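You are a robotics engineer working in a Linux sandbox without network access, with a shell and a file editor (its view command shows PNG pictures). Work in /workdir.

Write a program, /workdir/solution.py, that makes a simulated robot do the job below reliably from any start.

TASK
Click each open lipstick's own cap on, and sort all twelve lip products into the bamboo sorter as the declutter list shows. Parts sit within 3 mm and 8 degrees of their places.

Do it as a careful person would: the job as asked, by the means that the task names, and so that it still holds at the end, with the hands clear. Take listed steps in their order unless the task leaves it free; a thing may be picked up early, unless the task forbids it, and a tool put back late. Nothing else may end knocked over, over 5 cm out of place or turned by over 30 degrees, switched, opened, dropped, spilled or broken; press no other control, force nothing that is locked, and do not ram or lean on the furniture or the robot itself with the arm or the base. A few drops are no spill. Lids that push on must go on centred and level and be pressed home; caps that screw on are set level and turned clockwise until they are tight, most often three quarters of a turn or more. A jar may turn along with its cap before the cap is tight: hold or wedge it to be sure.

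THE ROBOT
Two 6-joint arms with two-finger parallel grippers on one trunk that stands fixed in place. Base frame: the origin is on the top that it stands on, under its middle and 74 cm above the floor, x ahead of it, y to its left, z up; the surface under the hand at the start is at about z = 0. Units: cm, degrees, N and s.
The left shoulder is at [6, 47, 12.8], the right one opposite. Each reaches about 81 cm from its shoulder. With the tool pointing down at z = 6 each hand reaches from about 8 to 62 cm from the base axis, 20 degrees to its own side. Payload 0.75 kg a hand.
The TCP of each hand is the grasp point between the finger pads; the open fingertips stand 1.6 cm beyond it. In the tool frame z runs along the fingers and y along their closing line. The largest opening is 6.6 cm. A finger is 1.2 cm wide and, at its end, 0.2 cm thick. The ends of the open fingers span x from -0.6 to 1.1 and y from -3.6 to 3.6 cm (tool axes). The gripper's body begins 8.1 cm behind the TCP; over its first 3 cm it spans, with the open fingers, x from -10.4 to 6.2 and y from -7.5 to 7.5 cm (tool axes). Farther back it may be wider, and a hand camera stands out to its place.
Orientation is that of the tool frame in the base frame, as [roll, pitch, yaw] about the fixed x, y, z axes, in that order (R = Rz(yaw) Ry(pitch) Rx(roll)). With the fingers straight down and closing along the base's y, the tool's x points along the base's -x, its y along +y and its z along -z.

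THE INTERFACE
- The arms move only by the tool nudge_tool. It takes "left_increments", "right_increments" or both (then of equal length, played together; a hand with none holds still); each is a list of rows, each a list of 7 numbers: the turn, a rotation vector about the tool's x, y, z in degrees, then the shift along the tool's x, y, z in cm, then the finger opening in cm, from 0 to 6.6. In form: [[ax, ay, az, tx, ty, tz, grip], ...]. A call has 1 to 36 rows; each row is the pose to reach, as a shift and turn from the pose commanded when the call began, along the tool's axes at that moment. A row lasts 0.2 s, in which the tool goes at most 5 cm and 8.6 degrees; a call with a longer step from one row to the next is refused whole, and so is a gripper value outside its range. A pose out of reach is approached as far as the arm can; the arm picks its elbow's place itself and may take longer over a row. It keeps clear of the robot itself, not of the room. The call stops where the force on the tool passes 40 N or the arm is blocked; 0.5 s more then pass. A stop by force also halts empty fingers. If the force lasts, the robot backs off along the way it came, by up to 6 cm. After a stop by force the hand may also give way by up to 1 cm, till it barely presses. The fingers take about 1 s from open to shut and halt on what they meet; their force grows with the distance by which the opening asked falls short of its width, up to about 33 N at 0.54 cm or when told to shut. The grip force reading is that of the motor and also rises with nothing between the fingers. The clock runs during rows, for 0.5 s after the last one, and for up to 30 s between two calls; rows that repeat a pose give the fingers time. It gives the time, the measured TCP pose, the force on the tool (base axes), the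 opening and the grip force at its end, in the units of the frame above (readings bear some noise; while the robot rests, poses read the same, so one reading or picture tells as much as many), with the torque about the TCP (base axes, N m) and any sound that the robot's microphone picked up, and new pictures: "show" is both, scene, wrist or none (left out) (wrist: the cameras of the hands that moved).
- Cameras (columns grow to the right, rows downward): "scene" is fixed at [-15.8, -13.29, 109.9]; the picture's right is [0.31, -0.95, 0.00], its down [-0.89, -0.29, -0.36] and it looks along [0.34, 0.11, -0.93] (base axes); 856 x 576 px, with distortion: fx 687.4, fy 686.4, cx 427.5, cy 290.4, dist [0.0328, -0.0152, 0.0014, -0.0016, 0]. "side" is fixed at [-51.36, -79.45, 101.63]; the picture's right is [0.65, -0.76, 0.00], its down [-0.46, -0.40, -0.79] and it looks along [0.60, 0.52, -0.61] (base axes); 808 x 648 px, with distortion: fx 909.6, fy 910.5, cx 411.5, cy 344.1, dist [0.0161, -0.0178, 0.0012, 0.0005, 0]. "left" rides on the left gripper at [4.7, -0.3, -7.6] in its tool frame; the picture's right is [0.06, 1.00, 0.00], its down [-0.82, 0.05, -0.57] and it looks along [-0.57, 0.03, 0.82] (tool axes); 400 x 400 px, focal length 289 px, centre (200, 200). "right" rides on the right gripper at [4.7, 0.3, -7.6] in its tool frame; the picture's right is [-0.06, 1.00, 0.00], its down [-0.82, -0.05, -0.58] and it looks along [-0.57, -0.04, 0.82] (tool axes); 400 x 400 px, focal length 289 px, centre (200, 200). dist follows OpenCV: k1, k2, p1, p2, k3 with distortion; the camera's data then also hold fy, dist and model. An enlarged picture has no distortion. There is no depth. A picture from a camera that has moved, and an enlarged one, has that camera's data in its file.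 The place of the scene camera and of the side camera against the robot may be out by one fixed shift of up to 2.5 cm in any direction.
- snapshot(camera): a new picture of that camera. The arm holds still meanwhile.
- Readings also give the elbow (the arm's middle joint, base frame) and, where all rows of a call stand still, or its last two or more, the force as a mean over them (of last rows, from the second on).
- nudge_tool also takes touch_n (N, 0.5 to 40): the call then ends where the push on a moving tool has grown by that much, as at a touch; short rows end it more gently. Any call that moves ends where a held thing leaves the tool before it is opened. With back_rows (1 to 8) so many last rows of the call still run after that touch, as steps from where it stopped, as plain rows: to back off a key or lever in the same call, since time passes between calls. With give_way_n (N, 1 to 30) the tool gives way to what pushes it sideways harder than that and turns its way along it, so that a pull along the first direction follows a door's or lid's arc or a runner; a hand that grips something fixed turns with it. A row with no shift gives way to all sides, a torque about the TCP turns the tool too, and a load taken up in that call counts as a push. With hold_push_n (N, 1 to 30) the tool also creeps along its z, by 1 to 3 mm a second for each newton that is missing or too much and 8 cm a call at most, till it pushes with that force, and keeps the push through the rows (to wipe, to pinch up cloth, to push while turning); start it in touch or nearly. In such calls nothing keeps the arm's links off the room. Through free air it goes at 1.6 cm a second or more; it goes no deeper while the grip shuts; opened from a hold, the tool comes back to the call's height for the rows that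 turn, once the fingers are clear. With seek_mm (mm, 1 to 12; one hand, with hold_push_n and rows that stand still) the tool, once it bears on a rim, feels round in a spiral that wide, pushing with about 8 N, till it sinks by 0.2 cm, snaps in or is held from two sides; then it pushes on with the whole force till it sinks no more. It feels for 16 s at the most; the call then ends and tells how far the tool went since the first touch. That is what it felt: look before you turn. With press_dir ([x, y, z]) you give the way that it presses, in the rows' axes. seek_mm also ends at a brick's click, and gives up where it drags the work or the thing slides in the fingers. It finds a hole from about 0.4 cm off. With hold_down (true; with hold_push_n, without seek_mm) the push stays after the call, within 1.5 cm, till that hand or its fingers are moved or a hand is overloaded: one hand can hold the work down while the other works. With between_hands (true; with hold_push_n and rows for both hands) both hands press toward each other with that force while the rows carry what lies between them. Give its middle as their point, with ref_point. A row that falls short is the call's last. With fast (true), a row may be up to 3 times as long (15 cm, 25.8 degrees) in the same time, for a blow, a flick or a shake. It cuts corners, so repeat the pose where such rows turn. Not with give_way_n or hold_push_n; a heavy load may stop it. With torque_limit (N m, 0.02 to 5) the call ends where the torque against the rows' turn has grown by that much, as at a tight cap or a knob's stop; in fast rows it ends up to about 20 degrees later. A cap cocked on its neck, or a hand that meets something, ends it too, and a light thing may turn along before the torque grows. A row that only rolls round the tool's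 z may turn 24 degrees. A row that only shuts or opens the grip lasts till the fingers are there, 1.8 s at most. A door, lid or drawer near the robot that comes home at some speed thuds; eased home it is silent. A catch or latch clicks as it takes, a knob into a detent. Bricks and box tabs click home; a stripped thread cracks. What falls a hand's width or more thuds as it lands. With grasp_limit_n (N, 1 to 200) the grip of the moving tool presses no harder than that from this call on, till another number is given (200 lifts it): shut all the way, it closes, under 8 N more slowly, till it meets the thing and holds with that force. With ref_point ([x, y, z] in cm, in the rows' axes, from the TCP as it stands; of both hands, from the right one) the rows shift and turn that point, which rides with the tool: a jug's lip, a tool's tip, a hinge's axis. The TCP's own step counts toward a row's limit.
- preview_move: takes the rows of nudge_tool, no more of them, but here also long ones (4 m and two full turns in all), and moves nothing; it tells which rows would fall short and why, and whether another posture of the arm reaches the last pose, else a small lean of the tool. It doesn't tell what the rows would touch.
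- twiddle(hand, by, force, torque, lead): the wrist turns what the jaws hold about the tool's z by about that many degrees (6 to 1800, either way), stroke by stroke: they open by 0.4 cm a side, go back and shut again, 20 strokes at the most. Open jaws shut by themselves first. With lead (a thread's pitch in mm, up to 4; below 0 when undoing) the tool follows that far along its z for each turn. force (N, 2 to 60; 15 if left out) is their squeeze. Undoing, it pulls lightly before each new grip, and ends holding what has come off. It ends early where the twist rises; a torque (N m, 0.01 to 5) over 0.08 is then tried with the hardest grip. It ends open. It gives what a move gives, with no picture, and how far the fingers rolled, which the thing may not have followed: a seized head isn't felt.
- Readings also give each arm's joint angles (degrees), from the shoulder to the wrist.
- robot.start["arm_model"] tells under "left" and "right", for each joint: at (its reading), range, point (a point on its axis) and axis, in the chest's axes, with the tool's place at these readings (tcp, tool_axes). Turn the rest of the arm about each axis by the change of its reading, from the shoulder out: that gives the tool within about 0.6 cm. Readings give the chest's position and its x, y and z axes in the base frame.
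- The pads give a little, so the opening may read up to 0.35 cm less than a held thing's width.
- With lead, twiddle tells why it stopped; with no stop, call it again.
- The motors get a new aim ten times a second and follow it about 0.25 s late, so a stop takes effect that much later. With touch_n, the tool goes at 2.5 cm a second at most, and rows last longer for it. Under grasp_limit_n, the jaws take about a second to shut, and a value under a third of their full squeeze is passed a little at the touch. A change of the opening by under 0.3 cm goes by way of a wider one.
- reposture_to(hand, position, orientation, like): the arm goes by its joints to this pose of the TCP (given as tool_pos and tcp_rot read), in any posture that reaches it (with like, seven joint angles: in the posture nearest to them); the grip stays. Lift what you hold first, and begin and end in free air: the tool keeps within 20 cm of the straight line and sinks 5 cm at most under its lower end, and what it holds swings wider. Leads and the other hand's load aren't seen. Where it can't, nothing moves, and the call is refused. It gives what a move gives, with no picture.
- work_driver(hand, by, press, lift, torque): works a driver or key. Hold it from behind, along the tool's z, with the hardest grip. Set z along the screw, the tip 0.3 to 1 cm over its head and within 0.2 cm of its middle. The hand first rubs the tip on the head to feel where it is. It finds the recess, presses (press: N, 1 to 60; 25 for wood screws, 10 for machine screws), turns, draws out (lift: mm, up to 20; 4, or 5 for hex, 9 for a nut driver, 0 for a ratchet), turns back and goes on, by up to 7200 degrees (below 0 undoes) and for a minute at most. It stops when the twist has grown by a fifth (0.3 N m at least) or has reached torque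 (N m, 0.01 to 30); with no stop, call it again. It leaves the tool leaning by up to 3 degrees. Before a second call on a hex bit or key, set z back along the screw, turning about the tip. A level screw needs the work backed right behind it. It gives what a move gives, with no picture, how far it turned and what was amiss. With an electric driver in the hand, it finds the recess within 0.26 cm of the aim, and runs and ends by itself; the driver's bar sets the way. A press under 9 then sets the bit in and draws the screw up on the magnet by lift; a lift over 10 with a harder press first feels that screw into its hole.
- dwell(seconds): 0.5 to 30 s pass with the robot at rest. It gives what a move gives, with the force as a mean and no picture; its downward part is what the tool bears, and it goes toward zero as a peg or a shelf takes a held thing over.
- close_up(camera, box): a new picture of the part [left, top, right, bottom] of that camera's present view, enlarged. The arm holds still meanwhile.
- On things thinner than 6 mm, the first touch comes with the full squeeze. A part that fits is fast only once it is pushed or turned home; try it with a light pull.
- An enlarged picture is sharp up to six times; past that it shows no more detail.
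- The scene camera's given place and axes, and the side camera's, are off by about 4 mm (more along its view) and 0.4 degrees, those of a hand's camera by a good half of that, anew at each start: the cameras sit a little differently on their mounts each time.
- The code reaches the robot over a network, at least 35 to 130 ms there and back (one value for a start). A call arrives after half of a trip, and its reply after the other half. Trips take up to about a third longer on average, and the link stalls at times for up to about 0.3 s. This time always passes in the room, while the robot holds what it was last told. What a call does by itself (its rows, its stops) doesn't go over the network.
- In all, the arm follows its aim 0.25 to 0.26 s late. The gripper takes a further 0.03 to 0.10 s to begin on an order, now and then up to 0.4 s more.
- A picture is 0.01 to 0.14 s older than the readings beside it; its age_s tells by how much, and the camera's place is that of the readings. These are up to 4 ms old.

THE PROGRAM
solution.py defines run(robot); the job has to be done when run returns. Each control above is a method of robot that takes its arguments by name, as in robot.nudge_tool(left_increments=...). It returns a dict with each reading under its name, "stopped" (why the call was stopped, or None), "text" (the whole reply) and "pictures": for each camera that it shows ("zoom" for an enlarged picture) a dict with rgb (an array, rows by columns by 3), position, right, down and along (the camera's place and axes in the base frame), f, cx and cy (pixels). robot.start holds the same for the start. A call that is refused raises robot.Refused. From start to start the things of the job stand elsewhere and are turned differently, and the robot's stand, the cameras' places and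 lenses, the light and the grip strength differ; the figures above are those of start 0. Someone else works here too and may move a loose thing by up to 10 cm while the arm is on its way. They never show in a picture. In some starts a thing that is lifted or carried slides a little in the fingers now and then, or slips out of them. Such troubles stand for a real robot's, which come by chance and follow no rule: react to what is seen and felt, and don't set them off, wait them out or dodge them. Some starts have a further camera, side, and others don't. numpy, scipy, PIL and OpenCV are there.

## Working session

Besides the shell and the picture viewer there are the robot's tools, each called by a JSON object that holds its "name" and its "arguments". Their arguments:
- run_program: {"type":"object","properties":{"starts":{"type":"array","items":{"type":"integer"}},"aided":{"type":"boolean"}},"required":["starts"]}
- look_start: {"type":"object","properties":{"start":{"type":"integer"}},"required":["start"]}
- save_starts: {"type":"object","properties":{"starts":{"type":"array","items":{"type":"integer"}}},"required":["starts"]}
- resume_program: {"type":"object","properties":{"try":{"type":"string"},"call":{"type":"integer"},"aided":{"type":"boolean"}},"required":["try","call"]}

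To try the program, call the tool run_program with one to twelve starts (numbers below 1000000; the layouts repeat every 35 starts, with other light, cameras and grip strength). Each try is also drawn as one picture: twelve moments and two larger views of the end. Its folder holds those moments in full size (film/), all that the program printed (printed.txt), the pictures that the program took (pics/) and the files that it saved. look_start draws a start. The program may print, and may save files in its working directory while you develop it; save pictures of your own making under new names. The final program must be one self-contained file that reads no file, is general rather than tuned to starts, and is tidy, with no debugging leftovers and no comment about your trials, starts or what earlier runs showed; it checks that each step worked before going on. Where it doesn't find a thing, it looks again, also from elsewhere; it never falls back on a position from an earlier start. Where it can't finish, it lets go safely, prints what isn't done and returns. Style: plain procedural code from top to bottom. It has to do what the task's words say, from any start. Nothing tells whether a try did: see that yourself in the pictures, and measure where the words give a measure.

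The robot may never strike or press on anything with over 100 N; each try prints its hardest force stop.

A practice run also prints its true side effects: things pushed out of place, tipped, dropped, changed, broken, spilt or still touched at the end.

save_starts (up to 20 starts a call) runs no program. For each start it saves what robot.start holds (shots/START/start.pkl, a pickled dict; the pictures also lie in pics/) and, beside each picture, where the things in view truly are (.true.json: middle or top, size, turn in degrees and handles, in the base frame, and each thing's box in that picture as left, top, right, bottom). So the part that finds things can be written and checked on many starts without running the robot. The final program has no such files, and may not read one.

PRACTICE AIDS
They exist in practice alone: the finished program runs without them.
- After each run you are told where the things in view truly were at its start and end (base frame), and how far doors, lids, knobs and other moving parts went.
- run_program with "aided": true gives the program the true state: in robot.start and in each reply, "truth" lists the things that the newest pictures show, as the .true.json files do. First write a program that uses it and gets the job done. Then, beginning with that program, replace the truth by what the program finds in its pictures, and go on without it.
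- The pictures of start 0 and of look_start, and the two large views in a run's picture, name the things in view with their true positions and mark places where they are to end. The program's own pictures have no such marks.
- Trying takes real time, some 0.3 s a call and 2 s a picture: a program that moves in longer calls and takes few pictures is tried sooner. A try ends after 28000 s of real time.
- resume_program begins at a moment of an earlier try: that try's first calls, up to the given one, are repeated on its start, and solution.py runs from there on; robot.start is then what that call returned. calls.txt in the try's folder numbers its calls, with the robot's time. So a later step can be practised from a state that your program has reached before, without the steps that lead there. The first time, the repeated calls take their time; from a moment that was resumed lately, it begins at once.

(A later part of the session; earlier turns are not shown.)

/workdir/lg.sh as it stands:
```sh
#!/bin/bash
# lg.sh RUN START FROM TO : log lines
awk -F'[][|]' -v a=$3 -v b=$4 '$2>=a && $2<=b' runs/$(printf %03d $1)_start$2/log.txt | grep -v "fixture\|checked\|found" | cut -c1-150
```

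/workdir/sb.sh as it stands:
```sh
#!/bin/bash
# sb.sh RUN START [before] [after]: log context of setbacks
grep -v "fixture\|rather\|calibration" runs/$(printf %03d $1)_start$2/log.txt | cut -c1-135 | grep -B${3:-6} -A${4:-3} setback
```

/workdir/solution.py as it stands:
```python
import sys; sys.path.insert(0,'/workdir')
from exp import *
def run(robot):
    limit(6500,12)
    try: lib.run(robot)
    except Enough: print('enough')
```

{"name": "run_program", "arguments": {"starts": [2134,2143,2144,2145]}}

```text
start 2134: the program ran to its end; ended at 1132 s after 851 calls; force stops 0; side effects: none; picture: runs/057_start2134/film.png
truly, at the start (base frame, cm): slim wine lipstick middle [40.6, 28.4, 4.8], turned -90.0 degrees; slim sand lipstick middle [40.6, 37.6, 4.8], turned -90.0 degrees; slim tangerine lipstick middle [35.4, 33.0, 4.8], turned -90.0 degrees; toffee lipstick middle [48.6, 37.9, 3.4], turned -113.0 degrees; magenta lipstick middle [46.2, 0.9, 3.4], turned -103.0 degrees; grape lipstick middle [20.6, -3.7, 3.4], turned 11.0 degrees; lemon balm pot middle [27.9, -52.9, 1.2], turned -66.0 degrees; blueberry balm pot middle [21.6, -31.4, 1.2], turned 78.0 degrees; lime balm pot middle [54.9, -37.6, 1.2], turned -137.0 degrees; square aqua gloss middle [41.6, -55.2, 0.9], turned 173.0 degrees; square ruby gloss middle [17.4, -13.8, 0.9], turned 12.0 degrees; square amber gloss middle [29.6, -41.2, 1.3], turned 98.0 degrees; slim wine lipstick cap middle [44.5, 31.4, 2.1], turned -50.0 degrees; slim sand lipstick cap middle [20.4, 8.6, 2.1], turned 9.0 degrees; slim tangerine lipstick cap middle [45.1, 33.3, 0.7], turned -103.0 degrees; toffee lipstick cap middle [21.1, 19.1, 1.9], turned -165.0 degrees
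truly, at the end (base frame, cm): slim wine lipstick middle [40.0, 14.0, 4.9], turned -108.0 degrees; slim sand lipstick middle [40.0, 1.3, 4.9], turned -133.0 degrees; slim tangerine lipstick middle [40.0, -11.6, 4.9], turned -137.0 degrees; toffee lipstick middle [40.0, 8.0, 4.2], turned -144.0 degrees; magenta lipstick middle [40.0, -4.8, 4.2], turned -108.0 degrees; grape lipstick middle [40.0, -17.5, 4.2], turned -19.0 degrees; lemon balm pot middle [35.2, 11.1, 3.3], turned 36.0 degrees; blueberry balm pot middle [35.1, -1.8, 3.3], turned 87.0 degrees; lime balm pot middle [35.1, -14.5, 3.3], turned -107.0 degrees; square aqua gloss middle [30.7, 10.9, 3.2], turned -90.0 degrees; square ruby gloss middle [30.5, -1.8, 3.2], turned 90.0 degrees; square amber gloss middle [30.6, -14.5, 3.2], turned -90.0 degrees; slim wine lipstick cap middle [40.0, 14.0, 7.5], turned -91.0 degrees; slim sand lipstick cap middle [40.0, 1.3, 7.5], turned 25.0 degrees; slim tangerine lipstick cap middle [40.0, -11.6, 7.5], turned 5.0 degrees; toffee lipstick cap middle [40.0, 8.0, 6.2], turned -150.0 degrees
Setback: the KEEP gloss cannot be brought to its place as it is held
Setback: the GIVE AWAY slim lipstick cannot be brought to its place as it is held
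Setback: the GIVE AWAY slim lipstick cannot be brought to its place as it is held
All six caps are on and all twelve products are in the sorter.

start 2143: the program ran to its end; ended at 908 s after 747 calls; force stops 0; side effects: none; picture: runs/057_start2143/film.png
truly, at the start (base frame, cm): slim wine lipstick middle [40.6, 33.4, 4.8], turned -90.0 degrees; slim sand lipstick middle [40.6, 42.6, 4.8], turned -90.0 degrees; slim tangerine lipstick middle [35.4, 38.0, 4.8], turned -90.0 degrees; toffee lipstick middle [47.9, 53.5, 3.4], turned 60.0 degrees; magenta lipstick middle [14.0, 19.0, 3.4], turned 18.0 degrees; grape lipstick middle [12.3, 34.9, 3.4], turned -14.0 degrees; lemon balm pot middle [48.6, -45.2, 1.2], turned 167.0 degrees; blueberry balm pot middle [13.6, -17.0, 1.2], turned -31.0 degrees; lime balm pot middle [41.8, -22.6, 1.6], turned -157.0 degrees; square aqua gloss middle [23.5, -46.1, 0.9], turned -27.0 degrees; square ruby gloss middle [51.1, -24.7, 0.9], turned 32.0 degrees; square amber gloss middle [14.2, -35.0, 0.9], turned -166.0 degrees; slim wine lipstick cap middle [25.8, 41.2, 2.1], turned -155.0 degrees; slim sand lipstick cap middle [23.2, 25.5, 2.1], turned -117.0 degrees; slim tangerine lipstick cap middle [20.1, 13.1, 2.1], turned -108.0 degrees; toffee lipstick cap middle [19.8, 19.0, 1.9], turned 6.0 degrees
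truly, at the end (base frame, cm): slim wine lipstick middle [40.0, 19.1, 4.9], turned -109.0 degrees; slim sand lipstick middle [40.0, 6.3, 4.9], turned -133.0 degrees; slim tangerine lipstick middle [40.0, -6.6, 4.9], turned -131.0 degrees; toffee lipstick middle [40.0, 13.0, 4.2], turned 90.0 degrees; magenta lipstick middle [40.0, 0.2, 4.2], turned 35.0 degrees; grape lipstick middle [40.0, -12.6, 4.2], turned -140.0 degrees; lemon balm pot middle [35.2, 16.0, 3.3], turned -90.0 degrees; blueberry balm pot middle [35.1, 3.3, 3.3], turned -61.0 degrees; lime balm pot middle [35.0, -9.7, 3.3], turned -126.0 degrees; square aqua gloss middle [30.6, 16.0, 3.2], turned 91.0 degrees; square ruby gloss middle [30.7, 3.4, 3.2], turned 90.0 degrees; square amber gloss middle [30.7, -9.6, 3.2], turned 90.0 degrees; slim wine lipstick cap middle [40.0, 19.1, 7.5], turned 174.0 degrees; slim sand lipstick cap middle [40.0, 6.3, 7.5], turned -111.0 degrees; slim tangerine lipstick cap middle [40.0, -6.6, 7.5], turned -101.0 degrees; toffee lipstick cap middle [40.0, 13.0, 6.2], turned 24.0 degrees
All six caps are on and all twelve products are in the sorter.

start 2144: the program ran to its end; ended at 877 s after 633 calls; force stops 0; side effects: none; picture: runs/057_start2144/film.png
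truly, at the start (base frame, cm): slim wine lipstick middle [40.6, 33.4, 4.8], turned -90.0 degrees; slim sand lipstick middle [40.6, 42.6, 4.8], turned -90.0 degrees; slim tangerine lipstick middle [35.4, 38.0, 4.8], turned -90.0 degrees; toffee lipstick middle [55.6, 39.8, 3.4], turned -179.0 degrees; magenta lipstick middle [19.6, 27.6, 3.4], turned -28.0 degrees; grape lipstick middle [22.3, 7.9, 3.4], turned 90.0 degrees; lemon balm pot middle [18.3, -41.3, 1.2], turned -164.0 degrees; blueberry balm pot middle [36.5, -48.7, 1.2], turned 177.0 degrees; lime balm pot middle [48.2, -32.4, 1.2], turned -17.0 degrees; square aqua gloss middle [16.3, -28.3, 0.9], turned -128.0 degrees; square ruby gloss middle [38.1, -32.1, 1.3], turned -168.0 degrees; square amber gloss middle [21.8, -9.2, 0.9], turned -89.0 degrees; slim wine lipstick cap middle [34.1, 52.4, 2.1], turned 54.0 degrees; slim sand lipstick cap middle [23.2, 40.6, 2.1], turned -71.0 degrees; slim tangerine lipstick cap middle [49.4, 31.2, 2.1], turned 105.0 degrees; toffee lipstick cap middle [46.2, 27.7, 1.9], turned -156.0 degrees
truly, at the end (base frame, cm): slim wine lipstick middle [39.9, 19.0, 4.9], turned -108.0 degrees; slim sand lipstick middle [40.0, 6.3, 4.9], turned -146.0 degrees; slim tangerine lipstick middle [40.0, -6.7, 4.9], turned -131.0 degrees; toffee lipstick middle [40.1, 12.9, 4.2], turned 151.0 degrees; magenta lipstick middle [40.0, 0.2, 4.2], turned 1.0 degrees; grape lipstick middle [40.0, -12.6, 4.2], turned 60.0 degrees; lemon balm pot middle [35.0, 15.9, 3.3], turned -15.0 degrees; blueberry balm pot middle [35.1, 3.3, 3.3], turned -141.0 degrees; lime balm pot middle [35.1, -9.6, 3.3], turned 1.0 degrees; square aqua gloss middle [30.6, 15.9, 3.2], turned -90.0 degrees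; square ruby gloss middle [30.5, 3.2, 3.2], turned -90.0 degrees; square amber gloss middle [30.6, -9.6, 3.2], turned -90.0 degrees; slim wine lipstick cap middle [39.9, 19.0, 7.5], turned 59.0 degrees; slim sand lipstick cap middle [40.0, 6.3, 7.5], turned -115.0 degrees; slim tangerine lipstick cap middle [40.0, -6.7, 7.5], turned 77.0 degrees; toffee lipstick cap middle [40.1, 12.9, 6.2], turned 150.0 degrees
All six caps are on and all twelve products are in the sorter.

start 2145: the program ran to its end; ended at 1155 s after 902 calls; force stops 2, the hardest at 52 N; side effects: none; picture: runs/057_start2145/film.png
truly, at the start (base frame, cm): slim wine lipstick middle [35.1, 28.2, 4.8], turned -92.0 degrees; slim sand lipstick middle [35.4, 37.4, 4.8], turned -92.0 degrees; slim tangerine lipstick middle [30.0, 32.9, 4.8], turned -92.0 degrees; toffee lipstick middle [16.8, 12.4, 3.4], turned 95.0 degrees; magenta lipstick middle [11.0, 32.4, 3.4], turned -176.0 degrees; grape lipstick middle [41.2, 15.4, 3.4], turned -39.0 degrees; lemon balm pot middle [36.4, -31.3, 1.6], turned 18.0 degrees; blueberry balm pot middle [8.9, -19.2, 1.2], turned -71.0 degrees; lime balm pot middle [24.8, -37.0, 1.6], turned -179.0 degrees; square aqua gloss middle [19.0, -47.4, 0.9], turned -82.0 degrees; square ruby gloss middle [28.5, -47.9, 0.9], turned -174.0 degrees; square amber gloss middle [49.0, -43.6, 0.9], turned 31.0 degrees; slim wine lipstick cap middle [44.2, 29.6, 2.1], turned -90.0 degrees; slim sand lipstick cap middle [38.3, 25.0, 2.1], turned -46.0 degrees; slim tangerine lipstick cap middle [26.5, 40.7, 2.1], turned -78.0 degrees; toffee lipstick cap middle [46.5, 24.3, 1.9], turned -100.0 degrees
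truly, at the end (base frame, cm): slim wine lipstick middle [35.1, 14.0, 4.9], turned -110.0 degrees; slim sand lipstick middle [35.0, 1.3, 4.9], turned -133.0 degrees; slim tangerine lipstick middle [35.0, -11.6, 4.9], turned -96.0 degrees; toffee lipstick middle [35.0, 8.0, 4.2], turned 111.0 degrees; magenta lipstick middle [35.0, -4.8, 4.2], turned -51.0 degrees; grape lipstick middle [35.0, -17.6, 4.2], turned -93.0 degrees; lemon balm pot middle [30.2, 11.1, 3.3], turned 60.0 degrees; blueberry balm pot middle [30.0, -1.8, 3.3], turned -88.0 degrees; lime balm pot middle [30.1, -14.5, 3.3], turned -137.0 degrees; square aqua gloss middle [25.6, 10.9, 3.2], turned -90.0 degrees; square ruby gloss middle [25.6, -1.8, 3.2], turned -90.0 degrees; square amber gloss middle [25.6, -14.6, 3.2], turned 90.0 degrees; slim wine lipstick cap middle [35.1, 14.0, 7.5], turned -123.0 degrees; slim sand lipstick cap middle [35.0, 1.3, 7.5], turned -65.0 degrees; slim tangerine lipstick cap middle [35.0, -11.6, 7.5], turned -96.0 degrees; toffee lipstick cap middle [35.0, 8.0, 6.2], turned -71.0 degrees
Setback: stopped in row 1 (right hand): the force on the tool passed its limit at 46 N (the readings are from after the stop); the commanded pose is now the measured one
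Setback: stopped in row 1 (right hand): the force on the tool passed its limit at 52 N (the readings are from after the stop); the commanded pose is now the measured one
Setback: the fingers did not close on the KEEP gloss
All six caps are on and all twelve products are in the sorter.
```

```bash
cd /workdir && cp final.py solution.py && cmp final.py solution.py && wc -l solution.py && ./sb.sh 57 2145 10 6 | cut -c1-260 | head -120
```

```text
2288 solution.py
[251|553] push [-0.06 -0.04 -0.41] 0.00
[252|554] !! nudge_tool None snap
[252|554] push [-0.04 -0.05 -0.09] 0.06
[253|555] push [-0.06 -0.03 -0.04] 0.16
[256|558] locate grape 0.80 0.73 [41.23 15.37  0.  ] moved [ 0.02  0.04 -0.  ]
[315|583] == plan ruby 1.50 right tilt 0.00 heading 5.90 [ 28.01 -48.     2.5 ] -> [25.54 -1.79  2.35]
[318|593] locate ruby 0.82 0.66 [ 28.51 -47.88  -0.  ] moved [ 0.05  0.07 -0.  ]
[320|596] locate ruby 0.84 0.76 [ 28.54 -47.85  -0.  ] moved [0.04 0.03 0.  ]
[324|600] grip [ 0.01 -0.02 -0.33] [ 0.26  0.18 -0.26]
[325|601] !! nudge_tool stopped in row 1 (right hand): the force on the tool passed its limit at 46 N (the readings are from after the 
[325|601] setback stopped in row 1 (right hand): the force on the tool passed its limit at 46 N (the readings are from after the stop);
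[339|620] checked
[339|628] == plan ruby 2.11 right tilt 12.00 heading 6.44 [ 27.88 -47.92   2.66] -> [25.54 -1.79  2.35]
[341|638] locate ruby 0.83 0.75 [ 28.45 -47.82  -0.  ] moved [-0.09  0.03 -0.  ]
[343|640] locate ruby 0.87 0.66 [ 28.47 -47.81  -0.  ] moved [ 0.01  0.01 -0.  ]
[347|645] !! nudge_tool stopped in row 1 (right hand): the force on the tool passed its limit at 52 N (the readings are from after the 
[347|645] setback stopped in row 1 (right hand): the force on the tool passed its limit at 52 N (the readings are from after the stop);
[361|665] checked
[363|676] == plan amber 0.10 right tilt 0.00 heading 31.46 [ 48.58 -43.93   2.5 ] -> [ 25.53 -14.59   2.35]
[365|684] locate amber 0.81 0.64 [ 49.02 -43.54   0.  ] moved [0.05 0.15 0.  ]
[367|686] locate amber 0.75 0.57 [ 49.04 -43.48   0.  ] moved [0.03 0.05 0.  ]
[370|690] grip [-0.05 -0.   -0.09] [-0.22  0.51  0.19]
[371|691] width 1.61
--
[728|1829] push [-0.01 -0.05 -0.35] 0.00
[729|1831] push [ 0.02 -0.05 -0.  ] 0.00
[730|1832] held ruby 0.68 0.77 change [-0.26 -0.18  0.1  -0.   -0.   -0.03]
[730|1832] down [ 0.03 -0.05 -0.03] 0.90
[733|1839] locate ruby 0.79 0.68 [25.55 -1.98  2.52] moved [ 0.02 -0.11 -0.  ]
[733|1849] == plan aqua 16.21 right tilt 12.00 heading 92.68 [ 19.81 -47.96   2.48] -> [25.54 11.01  2.35]
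[735|1870] locate aqua 0.85 0.54 [ 18.96 -47.41   0.  ] moved [-0.01  0.01  0.  ]
[738|1873] locate aqua 0.87 0.65 [ 18.95 -47.37   0.  ] moved [-0.01  0.04  0.  ]
[741|1880] grip [-0.01  0.06  0.07] [-0.22  0.05  0.17]
[742|1882] width 1.95
[743|1884] setback the fingers did not close on the KEEP gloss
[757|1914] checked
[758|1917] seated the MAYBE gloss 0.01 -0.06
[759|1918] seated the GIVE AWAY gloss -0.01 0.11
[824|1963] == plan aqua 17.48 right tilt 12.00 heading 91.93 [ 19.93 -49.12   2.48] -> [25.54 11.    2.35]
[826|1982] locate aqua 0.80 0.62 [ 18.86 -47.32  -0.  ] moved [-0.09  0.04 -0.  ]
[829|1988] locate aqua 0.79 0.62 [ 18.85 -47.31  -0.  ] moved [-0.01  0.02 -0.  ]
```

```bash
cd /workdir && ./lg.sh 57 2145 313 350 | cut -c1-300; sed -n 318,350p runs/057_start2145/joints.txt | cut -c1-260; ls runs/057_start2145 | head -30; grep -n "ruby" runs/057_start2145/log.txt | cut -c1-200 | head -40
```

```text
[315|583] == plan ruby 1.50 right tilt 0.00 heading 5.90 [ 28.01 -48.     2.5 ] -> [25.54 -1.79  2.35]
[318|593] locate ruby 0.82 0.66 [ 28.51 -47.88  -0.  ] moved [ 0.05  0.07 -0.  ]
[320|596] locate ruby 0.84 0.76 [ 28.54 -47.85  -0.  ] moved [0.04 0.03 0.  ]
[324|600] grip [ 0.01 -0.02 -0.33] [ 0.26  0.18 -0.26]
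[325|601] !! nudge_tool stopped in row 1 (right hand): the force on the tool passed its limit at 46 N (the readings are from after the stop); the comm
[325|601] setback stopped in row 1 (right hand): the force on the tool passed its limit at 46 N (the readings are from after the stop); the commanded 
[339|628] == plan ruby 2.11 right tilt 12.00 heading 6.44 [ 27.88 -47.92   2.66] -> [25.54 -1.79  2.35]
[341|638] locate ruby 0.83 0.75 [ 28.45 -47.82  -0.  ] moved [-0.09  0.03 -0.  ]
[343|640] locate ruby 0.87 0.66 [ 28.47 -47.81  -0.  ] moved [ 0.01  0.01 -0.  ]
[347|645] !! nudge_tool stopped in row 1 (right hand): the force on the tool passed its limit at 52 N (the readings are from after the stop); the comm
[347|645] setback stopped in row 1 (right hand): the force on the tool passed its limit at 52 N (the readings are from after the stop); the commanded 
603 right sink 802.2 45.7 14.84 95.04 -1.14 70.03 1.1 45.61 15.2 94.79 -1.16 70.32 1.2 0.8 1.4 2.7 1.92
604 right sink 803.0 45.66 15.1 95.68 -1.15 69.13 1.09 45.6 15.36 95.56 -1.17 69.4 1.12 1.0 0.4 2.5 1.92
605 right sink 803.8 45.66 15.44 96.2 -1.15 68.27 1.11 45.63 15.7 96.1 -1.18 68.52 1.26 0.9 0.3 3.2 1.92
606 right sink 804.6 45.66 15.79 96.71 -1.16 67.41 1.12 45.64 15.91 96.85 -1.19 67.55 1.2 1.6 0.2 3.2 1.92
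607 right sink 805.4 45.64 16.16 97.17 -1.17 66.57 1.12 45.57 16.37 97.28 -1.09 66.66 1.1 -0.2 1.3 3.0 1.92
608 right sink 806.2 45.64 16.45 97.53 -1.17 65.93 1.13 45.58 16.55 97.56 -1.09 66.11 1.12 0.9 0.6 7.0 1.92
610 right set_opening 807.6 45.64 16.45 97.53 -1.17 65.93 1.13 45.62 16.61 97.96 -1.09 65.84 1.26 0.8 1.0 2.0 2.91
611 right swing 809.4 45.53 12.74 93.63 -1.3 72.5 1.42 45.57 14.45 94.48 -1.13 72.58 1.11 -0.2 0.0 -4.2 2.91
613 right swing 824.3 -13.76 -14.31 85.33 -2.39 108.9 -1.18 -13.53 -13.3 85.47 -2.44 109.1 -1.03 5.4 -1.3 4.8 2.91
614 left swing 828.5 -32.74 1.31 109.8 -1.65 67.88 4.76 -32.89 1.36 109.84 -1.58 68.01 4.7 -0.5 -0.5 3.6 2.6
616 left swing 829.6 -32.45 -0.08 108.23 -1.24 69.43 4.1 -32.6 1.34 108.87 -1.29 69.67 4.04 0.4 0.1 -4.0 2.6
618 left close_in 831.6 -32.51 0.51 107.99 -1.24 69.08 4.05 -32.69 0.74 107.9 -1.29 69.54 3.76 0.8 -1.4 2.4 2.6
619 left close_in 833.4 -32.48 0.59 110.06 -1.26 66.93 4.13 -32.71 0.76 110.04 -1.31 67.37 3.79 0.6 -1.3 3.0 2.6
620 left sink 835.2 -32.48 3.13 113.77 -1.33 60.68 4.29 -32.57 3.31 113.77 -1.27 61.09 4.04 0.6 -0.2 2.9 2.6
621 left set_opening 837.3 -32.48 3.13 113.77 -1.33 60.68 4.29 -32.56 3.3 113.96 -1.28 60.81 4.06 1.0 -0.8 4.2 1.28
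622 left swing 838.9 -32.39 -0.15 110.14 -1.3 66.78 4.32 -32.52 1.31 111.02 -1.41 66.36 4.24 0.0 -0.5 -4.4 1.27
624 left swing 843.7 -48.98 17.9 84.09 -0.65 78.08 3.72 -48.95 18.2 84.12 -0.67 78.33 3.98 0.6 -1.0 2.2 1.27
627 left close_in 845.8 -48.94 19.02 84.91 -0.65 76.15 3.79 -48.94 19.37 84.81 -0.68 76.47 4.02 0.8 -1.0 2.2 1.27
630 left sink 847.0 -48.94 19.26 85.52 -0.66 75.29 3.8 -48.81 19.64 85.33 -0.68 75.68 4.16 0.6 -1.2 2.3 1.27
631 left sink 847.8 -48.94 19.51 86.12 -0.66 74.43 3.8 -48.81 19.85 85.93 -0.78 74.87 4.2 1.0 -0.7 2.6 1.27
632 left sink 848.5 -48.94 19.78 86.7 -0.66 73.59 3.81 -48.82 20.18 86.58 -0.79 73.9 4.2 0.9 -1.2 2.9 1.27
633 left sink 849.3 -48.94 20.06 87.26 -0.67 72.74 3.82 -48.79 20.45 87.14 -0.79 73.07 4.24 0.6 -0.3 2.4 1.27
634 left sink 850.1 -48.94 20.36 87.81 -0.67 71.91 3.83 -48.81 20.72 87.63 -0.79 72.3 4.23 1.6 -1.2 2.5 1.27
635 left sink 850.9 -48.94 20.58 88.2 -0.67 71.29 3.84 -48.78 21.01 87.84 -0.8 71.8 4.27 -0.1 -0.8 2.7 1.27
637 left set_opening 852.3 -48.94 20.58 88.2 -0.67 71.29 3.84 -48.82 21.05 87.91 -0.68 71.79 4.19 1.0 -1.6 3.3 2.29
638 left swing 854.1 -48.79 17.47 82.75 -0.71 78.88 4.35 -48.77 19.13 83.75 -0.61 78.57 4.15 -0.3 0.2 -4.2 2.29
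640 left swing 867.2 -18.4 -14.2 127.65 0.33 53.51 -6.56 -18.49 -14.13 127.62 0.3 53.66 -6.51 1.3 -1.8 2.7 2.61
642 left swing 868.4 -18.34 -13.66 124.88 -0.11 55.45 -5.84 -18.49 -13.62 125.78 0.37 55.3 -6.06 -4.8 2.1 -2.4 2.61
644 left close_in 870.3 -18.46 -12.99 124.7 -0.07 54.95 -5.97 -18.75 -13.0 124.8 0.38 55.17 -6.3 1.3 -0.8 2.7 2.61
645 left close_in 872.1 -18.27 -13.24 125.89 -0.13 54.02 -5.75 -18.3 -13.41 126.16 0.24 54.11 -5.7 0.2 -0.2 3.9 2.61
646 left sink 873.9 -18.33 -10.17 129.86 -0.12 46.97 -5.8 -18.35 -10.44 130.03 0.28 47.26 -5.79 0.6 -0.7 2.6 2.61
647 left set_opening 875.5 -18.33 -10.17 129.86 -0.12 46.97 -5.8 -18.19 -10.22 130.07 -0.09 47.28 -5.78 0.5 -1.9 3.0 1.3
648 left swing 877.0 -18.29 -13.86 125.95 -0.38 53.91 -5.33 -18.1 -12.96 126.99 -0.33 53.6 -4.99 -0.1 -0.5 -6.0 1.31
calls.txt
d
film
film.png
joints.txt
log.txt
pics
printed.txt
s125.pkl
s155.pkl
s183.pkl
s227.pkl
s256.pkl
s339.pkl
s361.pkl
s395.pkl
s419.pkl
s446.pkl
s471.pkl
s498.pkl
s526.pkl
s547.pkl
s612.pkl
s639.pkl
s666.pkl
s67.pkl
s704.pkl
s733.pkl
s759.pkl
s856.pkl
11:[60|175] checked wine:NONE wineC:NONE toffee:NONE toffeeC:NONE lemon:NONE aqua:NONE sand:NONE sandC:NONE magenta:NONE magentaC:NONE blueberry:NONE ruby:NONE tangerine:NONE tangerineC:NONE grape:NON
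174:[315|583] == plan ruby 1.50 right tilt 0.00 heading 5.90 [ 28.01 -48.     2.5 ] -> [25.54 -1.79  2.35]
175:[318|593] locate ruby 0.82 0.66 [ 28.51 -47.88  -0.  ] moved [ 0.05  0.07 -0.  ]
176:[320|596] locate ruby 0.84 0.76 [ 28.54 -47.85  -0.  ] moved [0.04 0.03 0.  ]
185:[339|628] == plan ruby 2.11 right tilt 12.00 heading 6.44 [ 27.88 -47.92   2.66] -> [25.54 -1.79  2.35]
186:[341|638] locate ruby 0.83 0.75 [ 28.45 -47.82  -0.  ] moved [-0.09  0.03 -0.  ]
187:[343|640] locate ruby 0.87 0.66 [ 28.47 -47.81  -0.  ] moved [ 0.01  0.01 -0.  ]
441:[704|1755] == plan ruby 3.92 right tilt 22.00 heading 6.18 [ 27.62 -47.9    2.74] -> [25.54 -1.79  2.35]
442:[707|1778] locate ruby 0.84 0.74 [ 28.5  -47.81  -0.  ] moved [0.03 0.01 0.  ]
443:[709|1782] locate ruby 0.90 0.72 [ 28.52 -47.78   0.  ] moved [0.02 0.03 0.  ]
446:[714|1791] held ruby 0.79 0.76 change [ 0.05 -1.1  -0.12 -0.08  0.02  0.05]
447:[717|1805] held ruby 0.73 0.76 change [ 0.13 -0.03 -0.01  0.    0.    0.05]
450:[723|1822] held ruby 0.70 0.78 change [-0.23  0.01  0.2   0.08 -0.   -0.13]
452:[725|1825] held ruby 0.68 0.75 change [-0.13  0.56 -0.21 -0.06 -0.01  0.02]
458:[730|1832] held ruby 0.68 0.77 change [-0.26 -0.18  0.1  -0.   -0.   -0.03]
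460:[733|1839] locate ruby 0.79 0.68 [25.55 -1.98  2.52] moved [ 0.02 -0.11 -0.  ]
```

```bash
cd /workdir && cat src/60_planning.py
```

```text
# ---------------------------------------------------------------------------
# Planning: where the hands fit and what the arms reach
# ---------------------------------------------------------------------------

GRIP = np.array([0.35, 0.0, 1.0])  # the tool's point that is set on a thing's axis
GRIP_DEPTH = {'open slim': 5.0, 'open wide': 1.9, 'slim cap': 0.9, 'wide cap': 0.9,  # below the thing's top
              'slim': 1.8, 'wide': 1.5, 'pot': 0.45, 'gloss': 0.2}
FINGER = np.array([[1.6, -0.3, 0.95, 0, 0.3], [-1, -1.3, 1.45, 0.25, 1.35],  # z, then the limits in x and outward
                   [-4.5, -3, 2.8, 0.6, 2.8], [-7.2, -3, 2.8, 0.6, 2.8]])
TILTS = {0: 0, 12: 0.3, 22: 1.0, 30: 2.0, 37: 3.5, -12: 1.0, -24: 3.0}  # and what each costs
STANDING_UP_TILTS = {62: 0, 56: 0.5, 68: 0.5}
LYING_TILTS = {90: 0, -90: 0, 102: 0.5, -78: 0.5, 78: 1.0, -102: 1.0, 114: 2.0, -66: 2.0}
STOPOVER_COST = 4.5
SORTING_ORDER = ('gloss', 'pot', 'wide', 'slim')
PATIENCE = 6  # setbacks with one thing
TRAVEL_HEIGHT = 11.0
SLACK = 0.3  # a thing that has slid in the fingers may be let go so much higher
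ARM_FOOT = (10.0, 7.6)  # radius and height
LONGEST_SPAN = 59.2  # from shoulder to wrist


def shell(low, high, step):
    """Points on the faces of a box."""
    axes = [np.linspace(a, b, 2 + int((b - a) / step)) for a, b in zip(low, high)]
    grid = np.stack(np.meshgrid(*axes), -1).reshape(-1, 3)
    return grid[((grid == low) | (grid == high)).any(1)]


HAND_BODY = np.vstack([shell((-2.2, -7.8, -10), (2.2, 7.8, -7.2), 1.5), shell((3.3, -1.4, -9.3), (6.4, 1.4, -6.6), 1.5),
                       shell((-12.3, -2.5, -13.7), (-6, 2.5, -9), 2), shell((-4, -4, -23), (4, 4, -10), 3)])


def finger_section(z, opening):
    x0, x1, y0, y1 = (np.interp(-z, -FINGER[:, 0], FINGER[:, i]) for i in range(1, 5))
    return [(x, opening / 2 + y, z) for x in np.linspace(x0, x1, 4) for y in (y0, y1)]


@functools.cache
def hand_points(opening):
    """Points on the gripper, in the tool's frame."""
    finger = np.vstack([finger_section(z, opening) for z in np.arange(1.6, -7.2, -0.7)])
    return np.vstack([finger, finger * [1, -1, 1], HAND_BODY])


def loaded_hand(side):
    """Points on the gripper and on what it holds."""
    points, held = hand_points(round(W['width'][side], 1)), W['held'][side]
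    return np.vstack([points, bounds(held['shape'], held['in_hand'])]) if held else points


def segment_distance(points, a, b):
    along = np.clip((points - a) @ (b - a) / ((b - a) @ (b - a)), 0, 1)
    return norm(points - a - along[:, None] * (b - a), axis=1)


def room_to_furniture(side, T, points):
    """The least distance from the arm, and from these points on its hand at T, to walls, list, pole and robot."""
    elbow, wrist, _ = arm_points(side, inverse(side, T))
    where = np.vstack([carry(T, points), np.linspace(elbow, wrist, 6)])
    walls = (TABLE[0] + TABLE[1] - carry(inv(W['table']), where)[:, :2]).min(1)
    board = box_distance(carry(inv(W['list'] @ SHEET), where) - [14.85, 0, -0.3], [15.2, 21.3, 0.5])
    gaps = np.min([walls, board, segment_distance(where, np.zeros(3), np.array([-18, 0, 45])) - 5.5], 0)
    return min(gaps[:-6].min(), gaps[-6:].min() - 4.5, room_to_foot(side, T, points),
               segment_distance(where[:-6], SHOULDER[side], elbow).min() - 4)


def room_to_foot(side, T, points):
    """The least distance from these points on the hand at T to the arm's foot, as the robot reads it."""
    x, y, z = (carry(forward(side, joints_for(side, T)), points) - SHOULDER[side] * [1, 1, 0]).T
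    return overshoot(np.hypot(x, y) - ARM_FOOT[0], z - ARM_FOOT[1]).min()


def permitted(side, T, opening, margin):
    """Asks the robot, which keeps clear of itself, whether the hand may come down to T with a margin to its foot."""
    key = (side, opening, margin, *T.round(2).ravel())
    if key not in W['permitted']:
        if not W['held'][side] and not 0 <= W['opening'][side] - opening < 0.4:
            set_opening(side, opening)  # the preview goes by the present opening
        deeper = shifted(T, margin * unit(SHOULDER[side] * [1, 1, 0] - T[:3, 3]) - (margin + 0.1) * UP)
        path = joint_path(side, [shifted(T, TRAVEL_HEIGHT * UP), deeper])
        path[-1] += friction(path[-1]) * downward(side, path[-1]) - sag(path[-1])
        rows = [[*untwist(inv(W['aim'][side]) @ forward(side, q)).tolist(), opening]
                for q in path[::-1 - len(path) // 7][::-1]]
        short = call('preview_move', **{side + '_increments': rows}).get(side + ' hand would fall short', '')
        W['permitted'][key] = str(len(rows)) not in short.split('(')[0]
    return W['permitted'][key]


def room_to_things(points, spared=()):
    """The least distance from points to the things on the table."""
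    least, points = 9.0, points[points[:, 2] < TRAVEL_HEIGHT + 1]
    for thing in W['things']:
        if thing['pose'] is not None and all(thing['name'] != other['name'] for other in spared):
            near = points[(np.abs(points - middle(thing['shape'], thing['pose'])) < 6.5).all(1)]
            if len(near):
                least = min(least, distance(thing['shape'], carry(inv(thing['pose']), near)).min())
    return least


def room_to_ground(points):
    """The least distance from points to the table and the fixtures that lie on it."""
    gaps, points = [points[:, 2].min()], points[points[:, 2] < max(6, points[:, 2].min() + 1)]
    for name, top in (('sorter', SORTER_TOP), ('rack', RACK_TOP)):
        gaps.append(box_distance(carry(inv(W[name]), points), [*FOOTPRINT[name], top]).min())
    x, y, z = np.abs(carry(inv(W['tray']), points)).T
    rim = np.maximum(x - FOOTPRINT['tray'][0], y - FOOTPRINT['tray'][1])
    gaps += [overshoot(np.abs(rim + 0.3) - 0.45, z - TRAY_RIM).min(), overshoot(rim, z - TRAY_FLOOR).min()]
    gaps += [overshoot(norm(points[:, :2] - SHOULDER[side][:2], axis=1) - 11, z - 1).min() for side in SIDES]
    return min(gaps)


def strain(side, T):
    """How awkward a tool pose is for the arm; infinite if it is out of reach."""
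    wrist = T[:3, 3] - HAND * T[:3, 2] - SHOULDER[side]
    span, reach = norm(wrist), norm(wrist[:2])
    if span > LONGEST_SPAN or reach < 12:
        return np.inf
    waist, shoulder, elbow, roll, pitch, spin = inverse(side, T) / DEG - W['calibration'][side][:6]
    if not (abs(waist) < 120 and -95 < shoulder < 64 and 8 < elbow < 170
            and abs(roll) < 105 and 20 < pitch < 121 and abs(spin) < 165):
        return np.inf
    return norm([max(0, span - 50) / 8, max(0, 20 - reach) / 8, roll / 70, spin / 140, T[2, 1] / 0.13]) ** 2


def within_reach(side, T):
    """T, leaned if it bends the wrist too much, and drawn toward the shoulder if it is too far from it."""
    for _ in range(12):
        q = joints_for(side, T)
        if q[4] < W['joint_limits'][side][1, 4]:
            break
        q[4] = W['joint_limits'][side][1, 4] - DEG
        T = pose(true_pose(side, forward(side, q))[:3, :3], T[:3, 3])
    wrist = T[:3, 3] - HAND * T[:3, 2] - SHOULDER[side]
    excess = norm(wrist[:2]) - np.sqrt((LONGEST_SPAN - 0.3) ** 2 - wrist[2] ** 2)
    return shifted(T, -unit(wrist * [1, 1, 0]) * max(0, excess))


def raised(side, T):
    """T, lifted till the hand and its load clear all things; a gloss that is held off its middle gets room to droop."""
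    held, height = W['held'][side], TRAVEL_HEIGHT
    if held and held['shape'] == 'gloss':
        height += 1.5 * abs(carry(inv(held['in_hand']), GRIP)[0])
    return within_reach(side, shifted(T, UP * max(0, height - carry(T, loaded_hand(side))[:, 2].min())))


def tucked(side, bearing, reach, height=23):
    return tool_pose(SHOULDER[side] * [1, 1, 0] + rz(bearing * DEG) @ [reach, 0, height], bearing, 0)


def parked(side):
    """Where the arm hides next to nothing from the scene camera."""
    return tucked(side, 0 if side == 'left' else -15, 27, 33)


def drawn_back(T, height):
    """T, raised by that much, and moved back so that the hand's camera still sees what was between the fingers."""
    lean = max(0, -T[2, 0])
    return shifted(T, height * (UP - unit(T[:3, 2] * [1, 1, 0]) * lean))


def route_room(side, stations):
    """The least clearance on the way through these poses."""
    least, points = 9.0, loaded_hand(side)
    for q in joint_path(side, stations)[1::2]:
        T = true_pose(side, forward(side, q))
        least = min(least, room_to_furniture(side, T, points[::2]))
    return least


def travel(side, goal):
    """Goes up, over the things, and down to the goal."""
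    now = tool(side)
    bearings = [azimuth(T[:3, 3] - HAND * T[:3, 2] - SHOULDER[side]) for T in (now, goal)]
    up, over = raised(side, now), raised(side, shifted(goal, 1.5 * UP))
    rise, fall = ([within_reach(side, T) for T in line] for line in (straight(now, up), straight(over, goal)))
    inward = [shifted(T, rz(bearing * DEG) @ [-7, 0, 3]) for T, bearing in zip((up, over), bearings)]
    detours = ([], [tucked(side, np.mean(bearings), 36)], inward, [tucked(side, bearing, 34) for bearing in bearings],
               [inward[0], *(tucked(side, bearing, 32) for bearing in bearings), inward[1]])
    best, most = None, -np.inf
    for detour in detours:
        room = route_room(side, [up, *detour, over]) if all(strain(side, T) < np.inf for T in detour) else -np.inf
        if room > most + 0.3 or best is None:
            best, most = detour, room
        if most > 1.8:
            break
    swing(side, [*rise, up, *best, over, over, *fall])


def park(side):
    if norm(tool(side)[:3, 3] - parked(side)[:3, 3]) > 3:
        travel(side, parked(side))


def holds(thing, goal):
    """The ways to hold a thing on its way to the goal, each as its cost and the tool's pose in the thing's frame."""
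    shape, standing, options = thing['shape'], upright(thing['pose']), []
    tilts = TILTS if standing else STANDING_UP_TILTS if upright(goal) else LYING_TILTS
    if shape == 'gloss':
        shifts = {(-0.8, 0): 0, (1, 0): 1.5, (-2, 0): 2.0, (-0.8, 0.25): 2.5}
        if not sunk(goal):  # held by an end it droops, which does no harm where it is just laid down
            shifts |= {(-0.8, -0.4): -0.2, (-2, -0.4): 1.0, (2.2, -0.4): 2.0, (-3.3, -0.4): 3.0, (3.3, -0.4): 3.5,
                       (-3.3, 0): 6.0, (3.3, 0): 6.5}
    elif standing:
        shifts = {(0, 0): 0, (0.4, 0): 2.5}
    else:
        shifts = {(0, 0): 0} if upright(goal) else {(0, 0): 0.5, (0, -1.2): 0, (0, -2.4): 0.5}
    for tilt, (across, up) in itertools.product(tilts, shifts):
        point = np.array([across, 0, HEIGHT[shape] - GRIP_DEPTH[shape] + up])
        if standing:
            point[2] += 0.6 * (np.cos(tilt * DEG) + abs(np.sin(tilt * DEG)) - 1)  # the fingertips stay as low
        else:
            point[0] = np.sign(tilt) * min(0, radius(shape) - 1.0)
        end_on = tilt < 0 and standing and 'cap' in shape  # the camera can hardly tell how such a cap leans
        options.append((tilts[tilt] + shifts[across, up] + end_on * (7 if goal[2, 3] > TRAY_RIM else 1),
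                        tool_pose(point, 0, tilt) @ pose(np.eye(3), -GRIP)))
    return sorted(options, key=lambda option: option[0])


def spun(shape, T, hold):
    """The tool poses with this hold on a thing at T; they differ by turns that leave the thing looking the same."""
    spins = (0, 180) if shape == 'gloss' or not upright(T) else range(0, 360, 12)
    return [T @ flat(0, 0, spin) @ hold for spin in spins]


def grasps(shape, T, hold):
    """The tool poses for taking a thing at T. For a gloss the hand may lean aside, as the fingers square it."""
    pivot = pose(np.eye(3), carry(hold, GRIP + [0, 0, 0.6]))
    return [grasp for lean in ((0, 18, -18, 27, -27) if shape == 'gloss' else (0,))
            for grasp in spun(shape, T, pivot @ pose(rx(lean * DEG), 0) @ inv(pivot) @ hold)]


def approach_opening(shape):
    return round(2 * radius(shape) + 1.2, 1)


def crowding(side, T, opening, spared, margin=0.2):
    """The cost of how near the hand comes to anything at T and above it; infinite if it lacks the margin."""
    hand = hand_points(opening)
    points = carry(T, hand)
    if points[:, 2].min() < 0:
        return np.inf
    room = min(room_to_things(points, spared), room_to_ground(points[points[:, 2] > points[:, 2].min() + 0.7])) - 0.05
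    if room < margin or room_to_ground(points) < margin - 0.2:
        return np.inf
    for higher in (T, within_reach(side, shifted(T, 8 * UP)), within_reach(side, drawn_back(T, 8))):
        room = min(room, room_to_furniture(side, higher, hand) - 0.5)
    if room < margin or room_to_foot(side, T, hand) < 2.5 and not permitted(side, T, opening, margin):
        return np.inf
    return 4 * max(0, 1 - (room - margin) / 1.2) ** 2


def best_pose(side, poses, opening, spared, headroom, budget=np.inf):
    """The cheapest of these tool poses, as (cost, pose). The arm must reach the headroom above it too."""
    best = (np.inf, None)
    for cost, i in sorted((strain(side, T), i) for i, T in enumerate(poses)):
        if cost >= min(best[0], budget):
            break
        cost = max(cost, strain(side, shifted(poses[i], headroom * UP)))
        if cost < min(best[0], budget):
            best = cheapest(best, (cost + crowding(side, poses[i], opening, spared), poses[i]))
    return best


def cheapest(*options):
    return min(options, key=lambda option: option[0])


def best_release(side, thing, hold, goal, spared, budget=np.inf):
    """The best tool pose for letting go at the goal, as (cost, pose); for a thing in hand it is higher by the slack."""
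    poses = [shifted(T, SLACK * UP * (thing['pose'] is None)) for T in spun(thing['shape'], goal, hold)]
    return best_pose(side, poses, approach_opening(thing['shape']) - 0.3, (thing, *spared), 5, budget)


def plan_move(thing, goal, spared=()):
    """The best way to take a thing to the goal with one arm, as (cost, side, hold, tool pose for taking it)."""
    shape, best, side = thing['shape'], (np.inf, None, None, None), holder(thing)
    if thing['pose'] is None:
        return best_release(side, thing, inv(thing['in_hand']), goal, spared)[0], side, None, None
    for (cost, hold), side in itertools.product(holds(thing, goal), SIDES):
        cost += 1.5 * sum(side == tried[0] and np.allclose(hold, tried[1]) for tried in thing['tried'])
        if cost < best[0]:
            cost += best_release(side, thing, hold, goal, spared, best[0] - cost)[0]
        if cost < best[0]:
            more, start = best_pose(side, grasps(shape, thing['pose'], hold), approach_opening(shape),
                                    (thing,), 3, best[0] - cost)
            best = cheapest(best, (cost + more, side, hold, start))
    return best


def holder(thing):
    return next((side for side in SIDES if W['held'][side] and W['held'][side]['name'] == thing['name']), None)


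def lying(thing):
    """Whether a thing lies, or is held as it was picked up lying."""
    return abs(thing['in_hand'][2, 2]) < 0.7 if thing['pose'] is None else not upright(thing['pose'])


def free_spots(thing, near, size):
    """Places on the bare table with room for a thing of that radius; roomy ones near the given point come first."""
    spots = np.stack(np.meshgrid(np.arange(8, 56, 1.5), np.arange(-44, 45, 1.5), 0), -1).reshape(-1, 3)
    gaps = [norm(spots, axis=1) - 7] + [norm(spots[:, :2] - SHOULDER[side][:2], axis=1) - 16 for side in SIDES]
    gaps += [box_distance(carry(inv(W[name]), spots), [*half, 9]) for name, half in FOOTPRINT.items()]
    gaps.append(box_distance(carry(inv(W['list']), spots) - [15, 0, 0], [20, 23, 9]))
    gaps += [distance(other['shape'], carry(inv(other['pose']), spots + UP)) - 1 for other in W['things']
             if other['name'] != thing['name'] and other['pose'] is not None]
    room = np.min(gaps, 0) - size
    costs, chosen = norm(spots[:, :2] - near, axis=1) + 5 * np.maximum(0, 3.5 - room), []
    for spot in spots[room > 1.2][np.argsort(costs[room > 1.2])]:
        if len(chosen) < 8 and all(norm(spot - other) > 5 for other in chosen):
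            chosen.append(spot)
    return chosen


def standing_places(thing):
    """Where a thing can be stood for a while, within the reach of both arms if possible."""
    near = np.array([W['sorter'][0, 3] - 13, 0])
    if thing['shape'] == 'gloss':
        return [flat(x, y, yaw) for x, y, _ in free_spots(thing, near, GLOSS[0] - 0.5)[:4] for yaw in (90, 30, -30)]
    places = [flat(x, y, 0) for x, y, _ in free_spots(thing, near, radius(thing['shape']))]
    if thing['shape'] in ('slim', 'open slim') and not lying(thing):
        return [T for T in seats('slim')[1:] if room_to_things(carry(T, [2 * UP])) > 0.3][:4] + places
    return places


def lying_places(thing):
    """Where a thing can be laid so that it points away from a shoulder, for that arm to stand it up."""
    half = HEIGHT[thing['shape']] / 2
    level = pose(ry(90 * DEG), [-half, 0, radius(thing['shape'])])
    return [flat(x, y, azimuth(np.array([x, y]) - SHOULDER[side][:2]) + turn) @ level
            for turn in (0, 35, -35)
            for x, y, _ in free_spots(thing, np.array([W['sorter'][0, 3] - 13, 0]), half - 0.5)[:5]
            for side in SIDES if 30 < norm([x, y] - SHOULDER[side][:2]) < 50]


def best_stopover(thing, places, onward, budget=np.inf):
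    """The best place to put a thing down, as (cost, place). onward tells the further cost for the thing once there."""
    best = (budget, None)
    for rank, place in enumerate(places):
        cost = STOPOVER_COST + 0.15 * rank + (2 if 'slim' in thing['shape'] and not sunk(place) else 0)
        if cost < best[0]:
            cost += plan_move(thing, place)[0]
        if cost < best[0]:
            cost += onward(dict(thing, pose=place))
        best = cheapest(best, (cost, place))
    return best if best[1] is not None else (np.inf, None)


def plan_aside(thing):
    return best_stopover(thing, standing_places(thing), lambda _: 0)


def plan_standing_up(thing):
    """Where to put a lying thing next, as (cost, place): on its foot if an arm can do so, or else turned round."""
    best = plan_aside(thing)
    return cheapest(best, best_stopover(thing, lying_places(thing), lambda turned: plan_aside(turned)[0],
                                        best[0] - STOPOVER_COST))


def plan_route(thing, goal, spared=()):
    """Where to put a thing next on its way to the goal, as (cost, place): the goal itself or a stopover."""
    best = (plan_move(thing, goal, spared)[0] + (3 * thing['fumbles'] if holder(thing) else 0), goal)
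    return cheapest(best, best_stopover(thing, standing_places(thing),
                                        lambda moved: plan_move(moved, goal, spared)[0], best[0]))


def known(thing):
    return thing['pose'] is not None or holder(thing) is not None


def lipstick_of(cap):
    return next(thing for thing in W['things'] if thing.get('cap') is cap)


def cap_seat(lipstick):
    """Where the cap is when it is on."""
    return lipstick['pose'] @ flat(0, 0, 0, CAP_SEAT[lipstick['shape']])


def is_sorted(thing):
    goal = hollow(thing['kind'], thing['section'])
    return (thing['shape'] == thing['kind'] and thing['pose'] is not None and sunk(thing['pose'])
            and norm(thing['pose'][:3, 3] - goal[:3, 3]) < 0.6 and thing['pose'][2, 2] > np.cos(2 * DEG))


def plan_step(thing):
    """What to do with a thing next, as (cost, place, the lipstick that it is to go on there)."""
    if lying(thing):
        return *plan_standing_up(thing), None
    if thing['shape'] == thing['kind']:
        return *plan_route(thing, hollow(thing['kind'], thing['section'])), None
    lipstick = lipstick_of(thing) if 'cap' in thing['shape'] else None
    if lipstick is None or lipstick['pose'] is None or lying(lipstick):
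        return np.inf, None, None
    seat = cap_seat(lipstick)
    cost, place = plan_route(thing, seat, (lipstick,))
    return cost, place, lipstick if place is seat else None


def choose_among(things):
    """The first easy step for one of these things, or else the easiest, as (cost, place, lipstick, thing)."""
    best = (np.inf, None, None, None)
    for thing in things:
        cost, place, lipstick = plan_step(thing)
        best = cheapest(best, (cost + 2 * thing['setbacks'], place, lipstick, thing))
        if best[0] < 7:
            break
    return best


def choose_clearing(stuck):
    """A step that moves something away from a thing that no hand gets at."""
    def gap(other):
        return min(norm(other['pose'][:2, 3] - thing['pose'][:2, 3]) for thing in stuck)

    loose = [other for other in W['things'] if other['pose'] is not None and not (other['cleared'] or is_sorted(other))]
    for other in sorted(loose, key=gap) if stuck else ():
        cost, place = plan_aside(other) if gap(other) < 13 and not lying(other) else (np.inf, None)
        if cost < np.inf:
            other['cleared'] = True
            return cost, place, None, other
    return np.inf, None, None, None


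def choose_step():
    """The next step, as (place, lipstick, thing): first what is in hand, then all caps, then the sorting."""
    for thing in filter(None, W['held'].values()):
        cost, place, lipstick = plan_step(thing)
        if cost < np.inf and thing['setbacks'] < PATIENCE:
            return place, lipstick, thing
        return plan_aside(thing)[1], None, thing
    pending = [thing for thing in W['things'] if known(thing) and not is_sorted(thing) and thing['setbacks'] < PATIENCE]
    uncapped = [thing for thing in pending if thing['shape'] != thing['kind']]
    products = [thing for kind in SORTING_ORDER for thing in pending if thing['shape'] == kind]
    for things in (uncapped, products):
        best = choose_among(things)
        if best[0] == np.inf:
            best = choose_clearing(things)
        if best[0] < np.inf:
            return best[1:]
    return None, None, None
```

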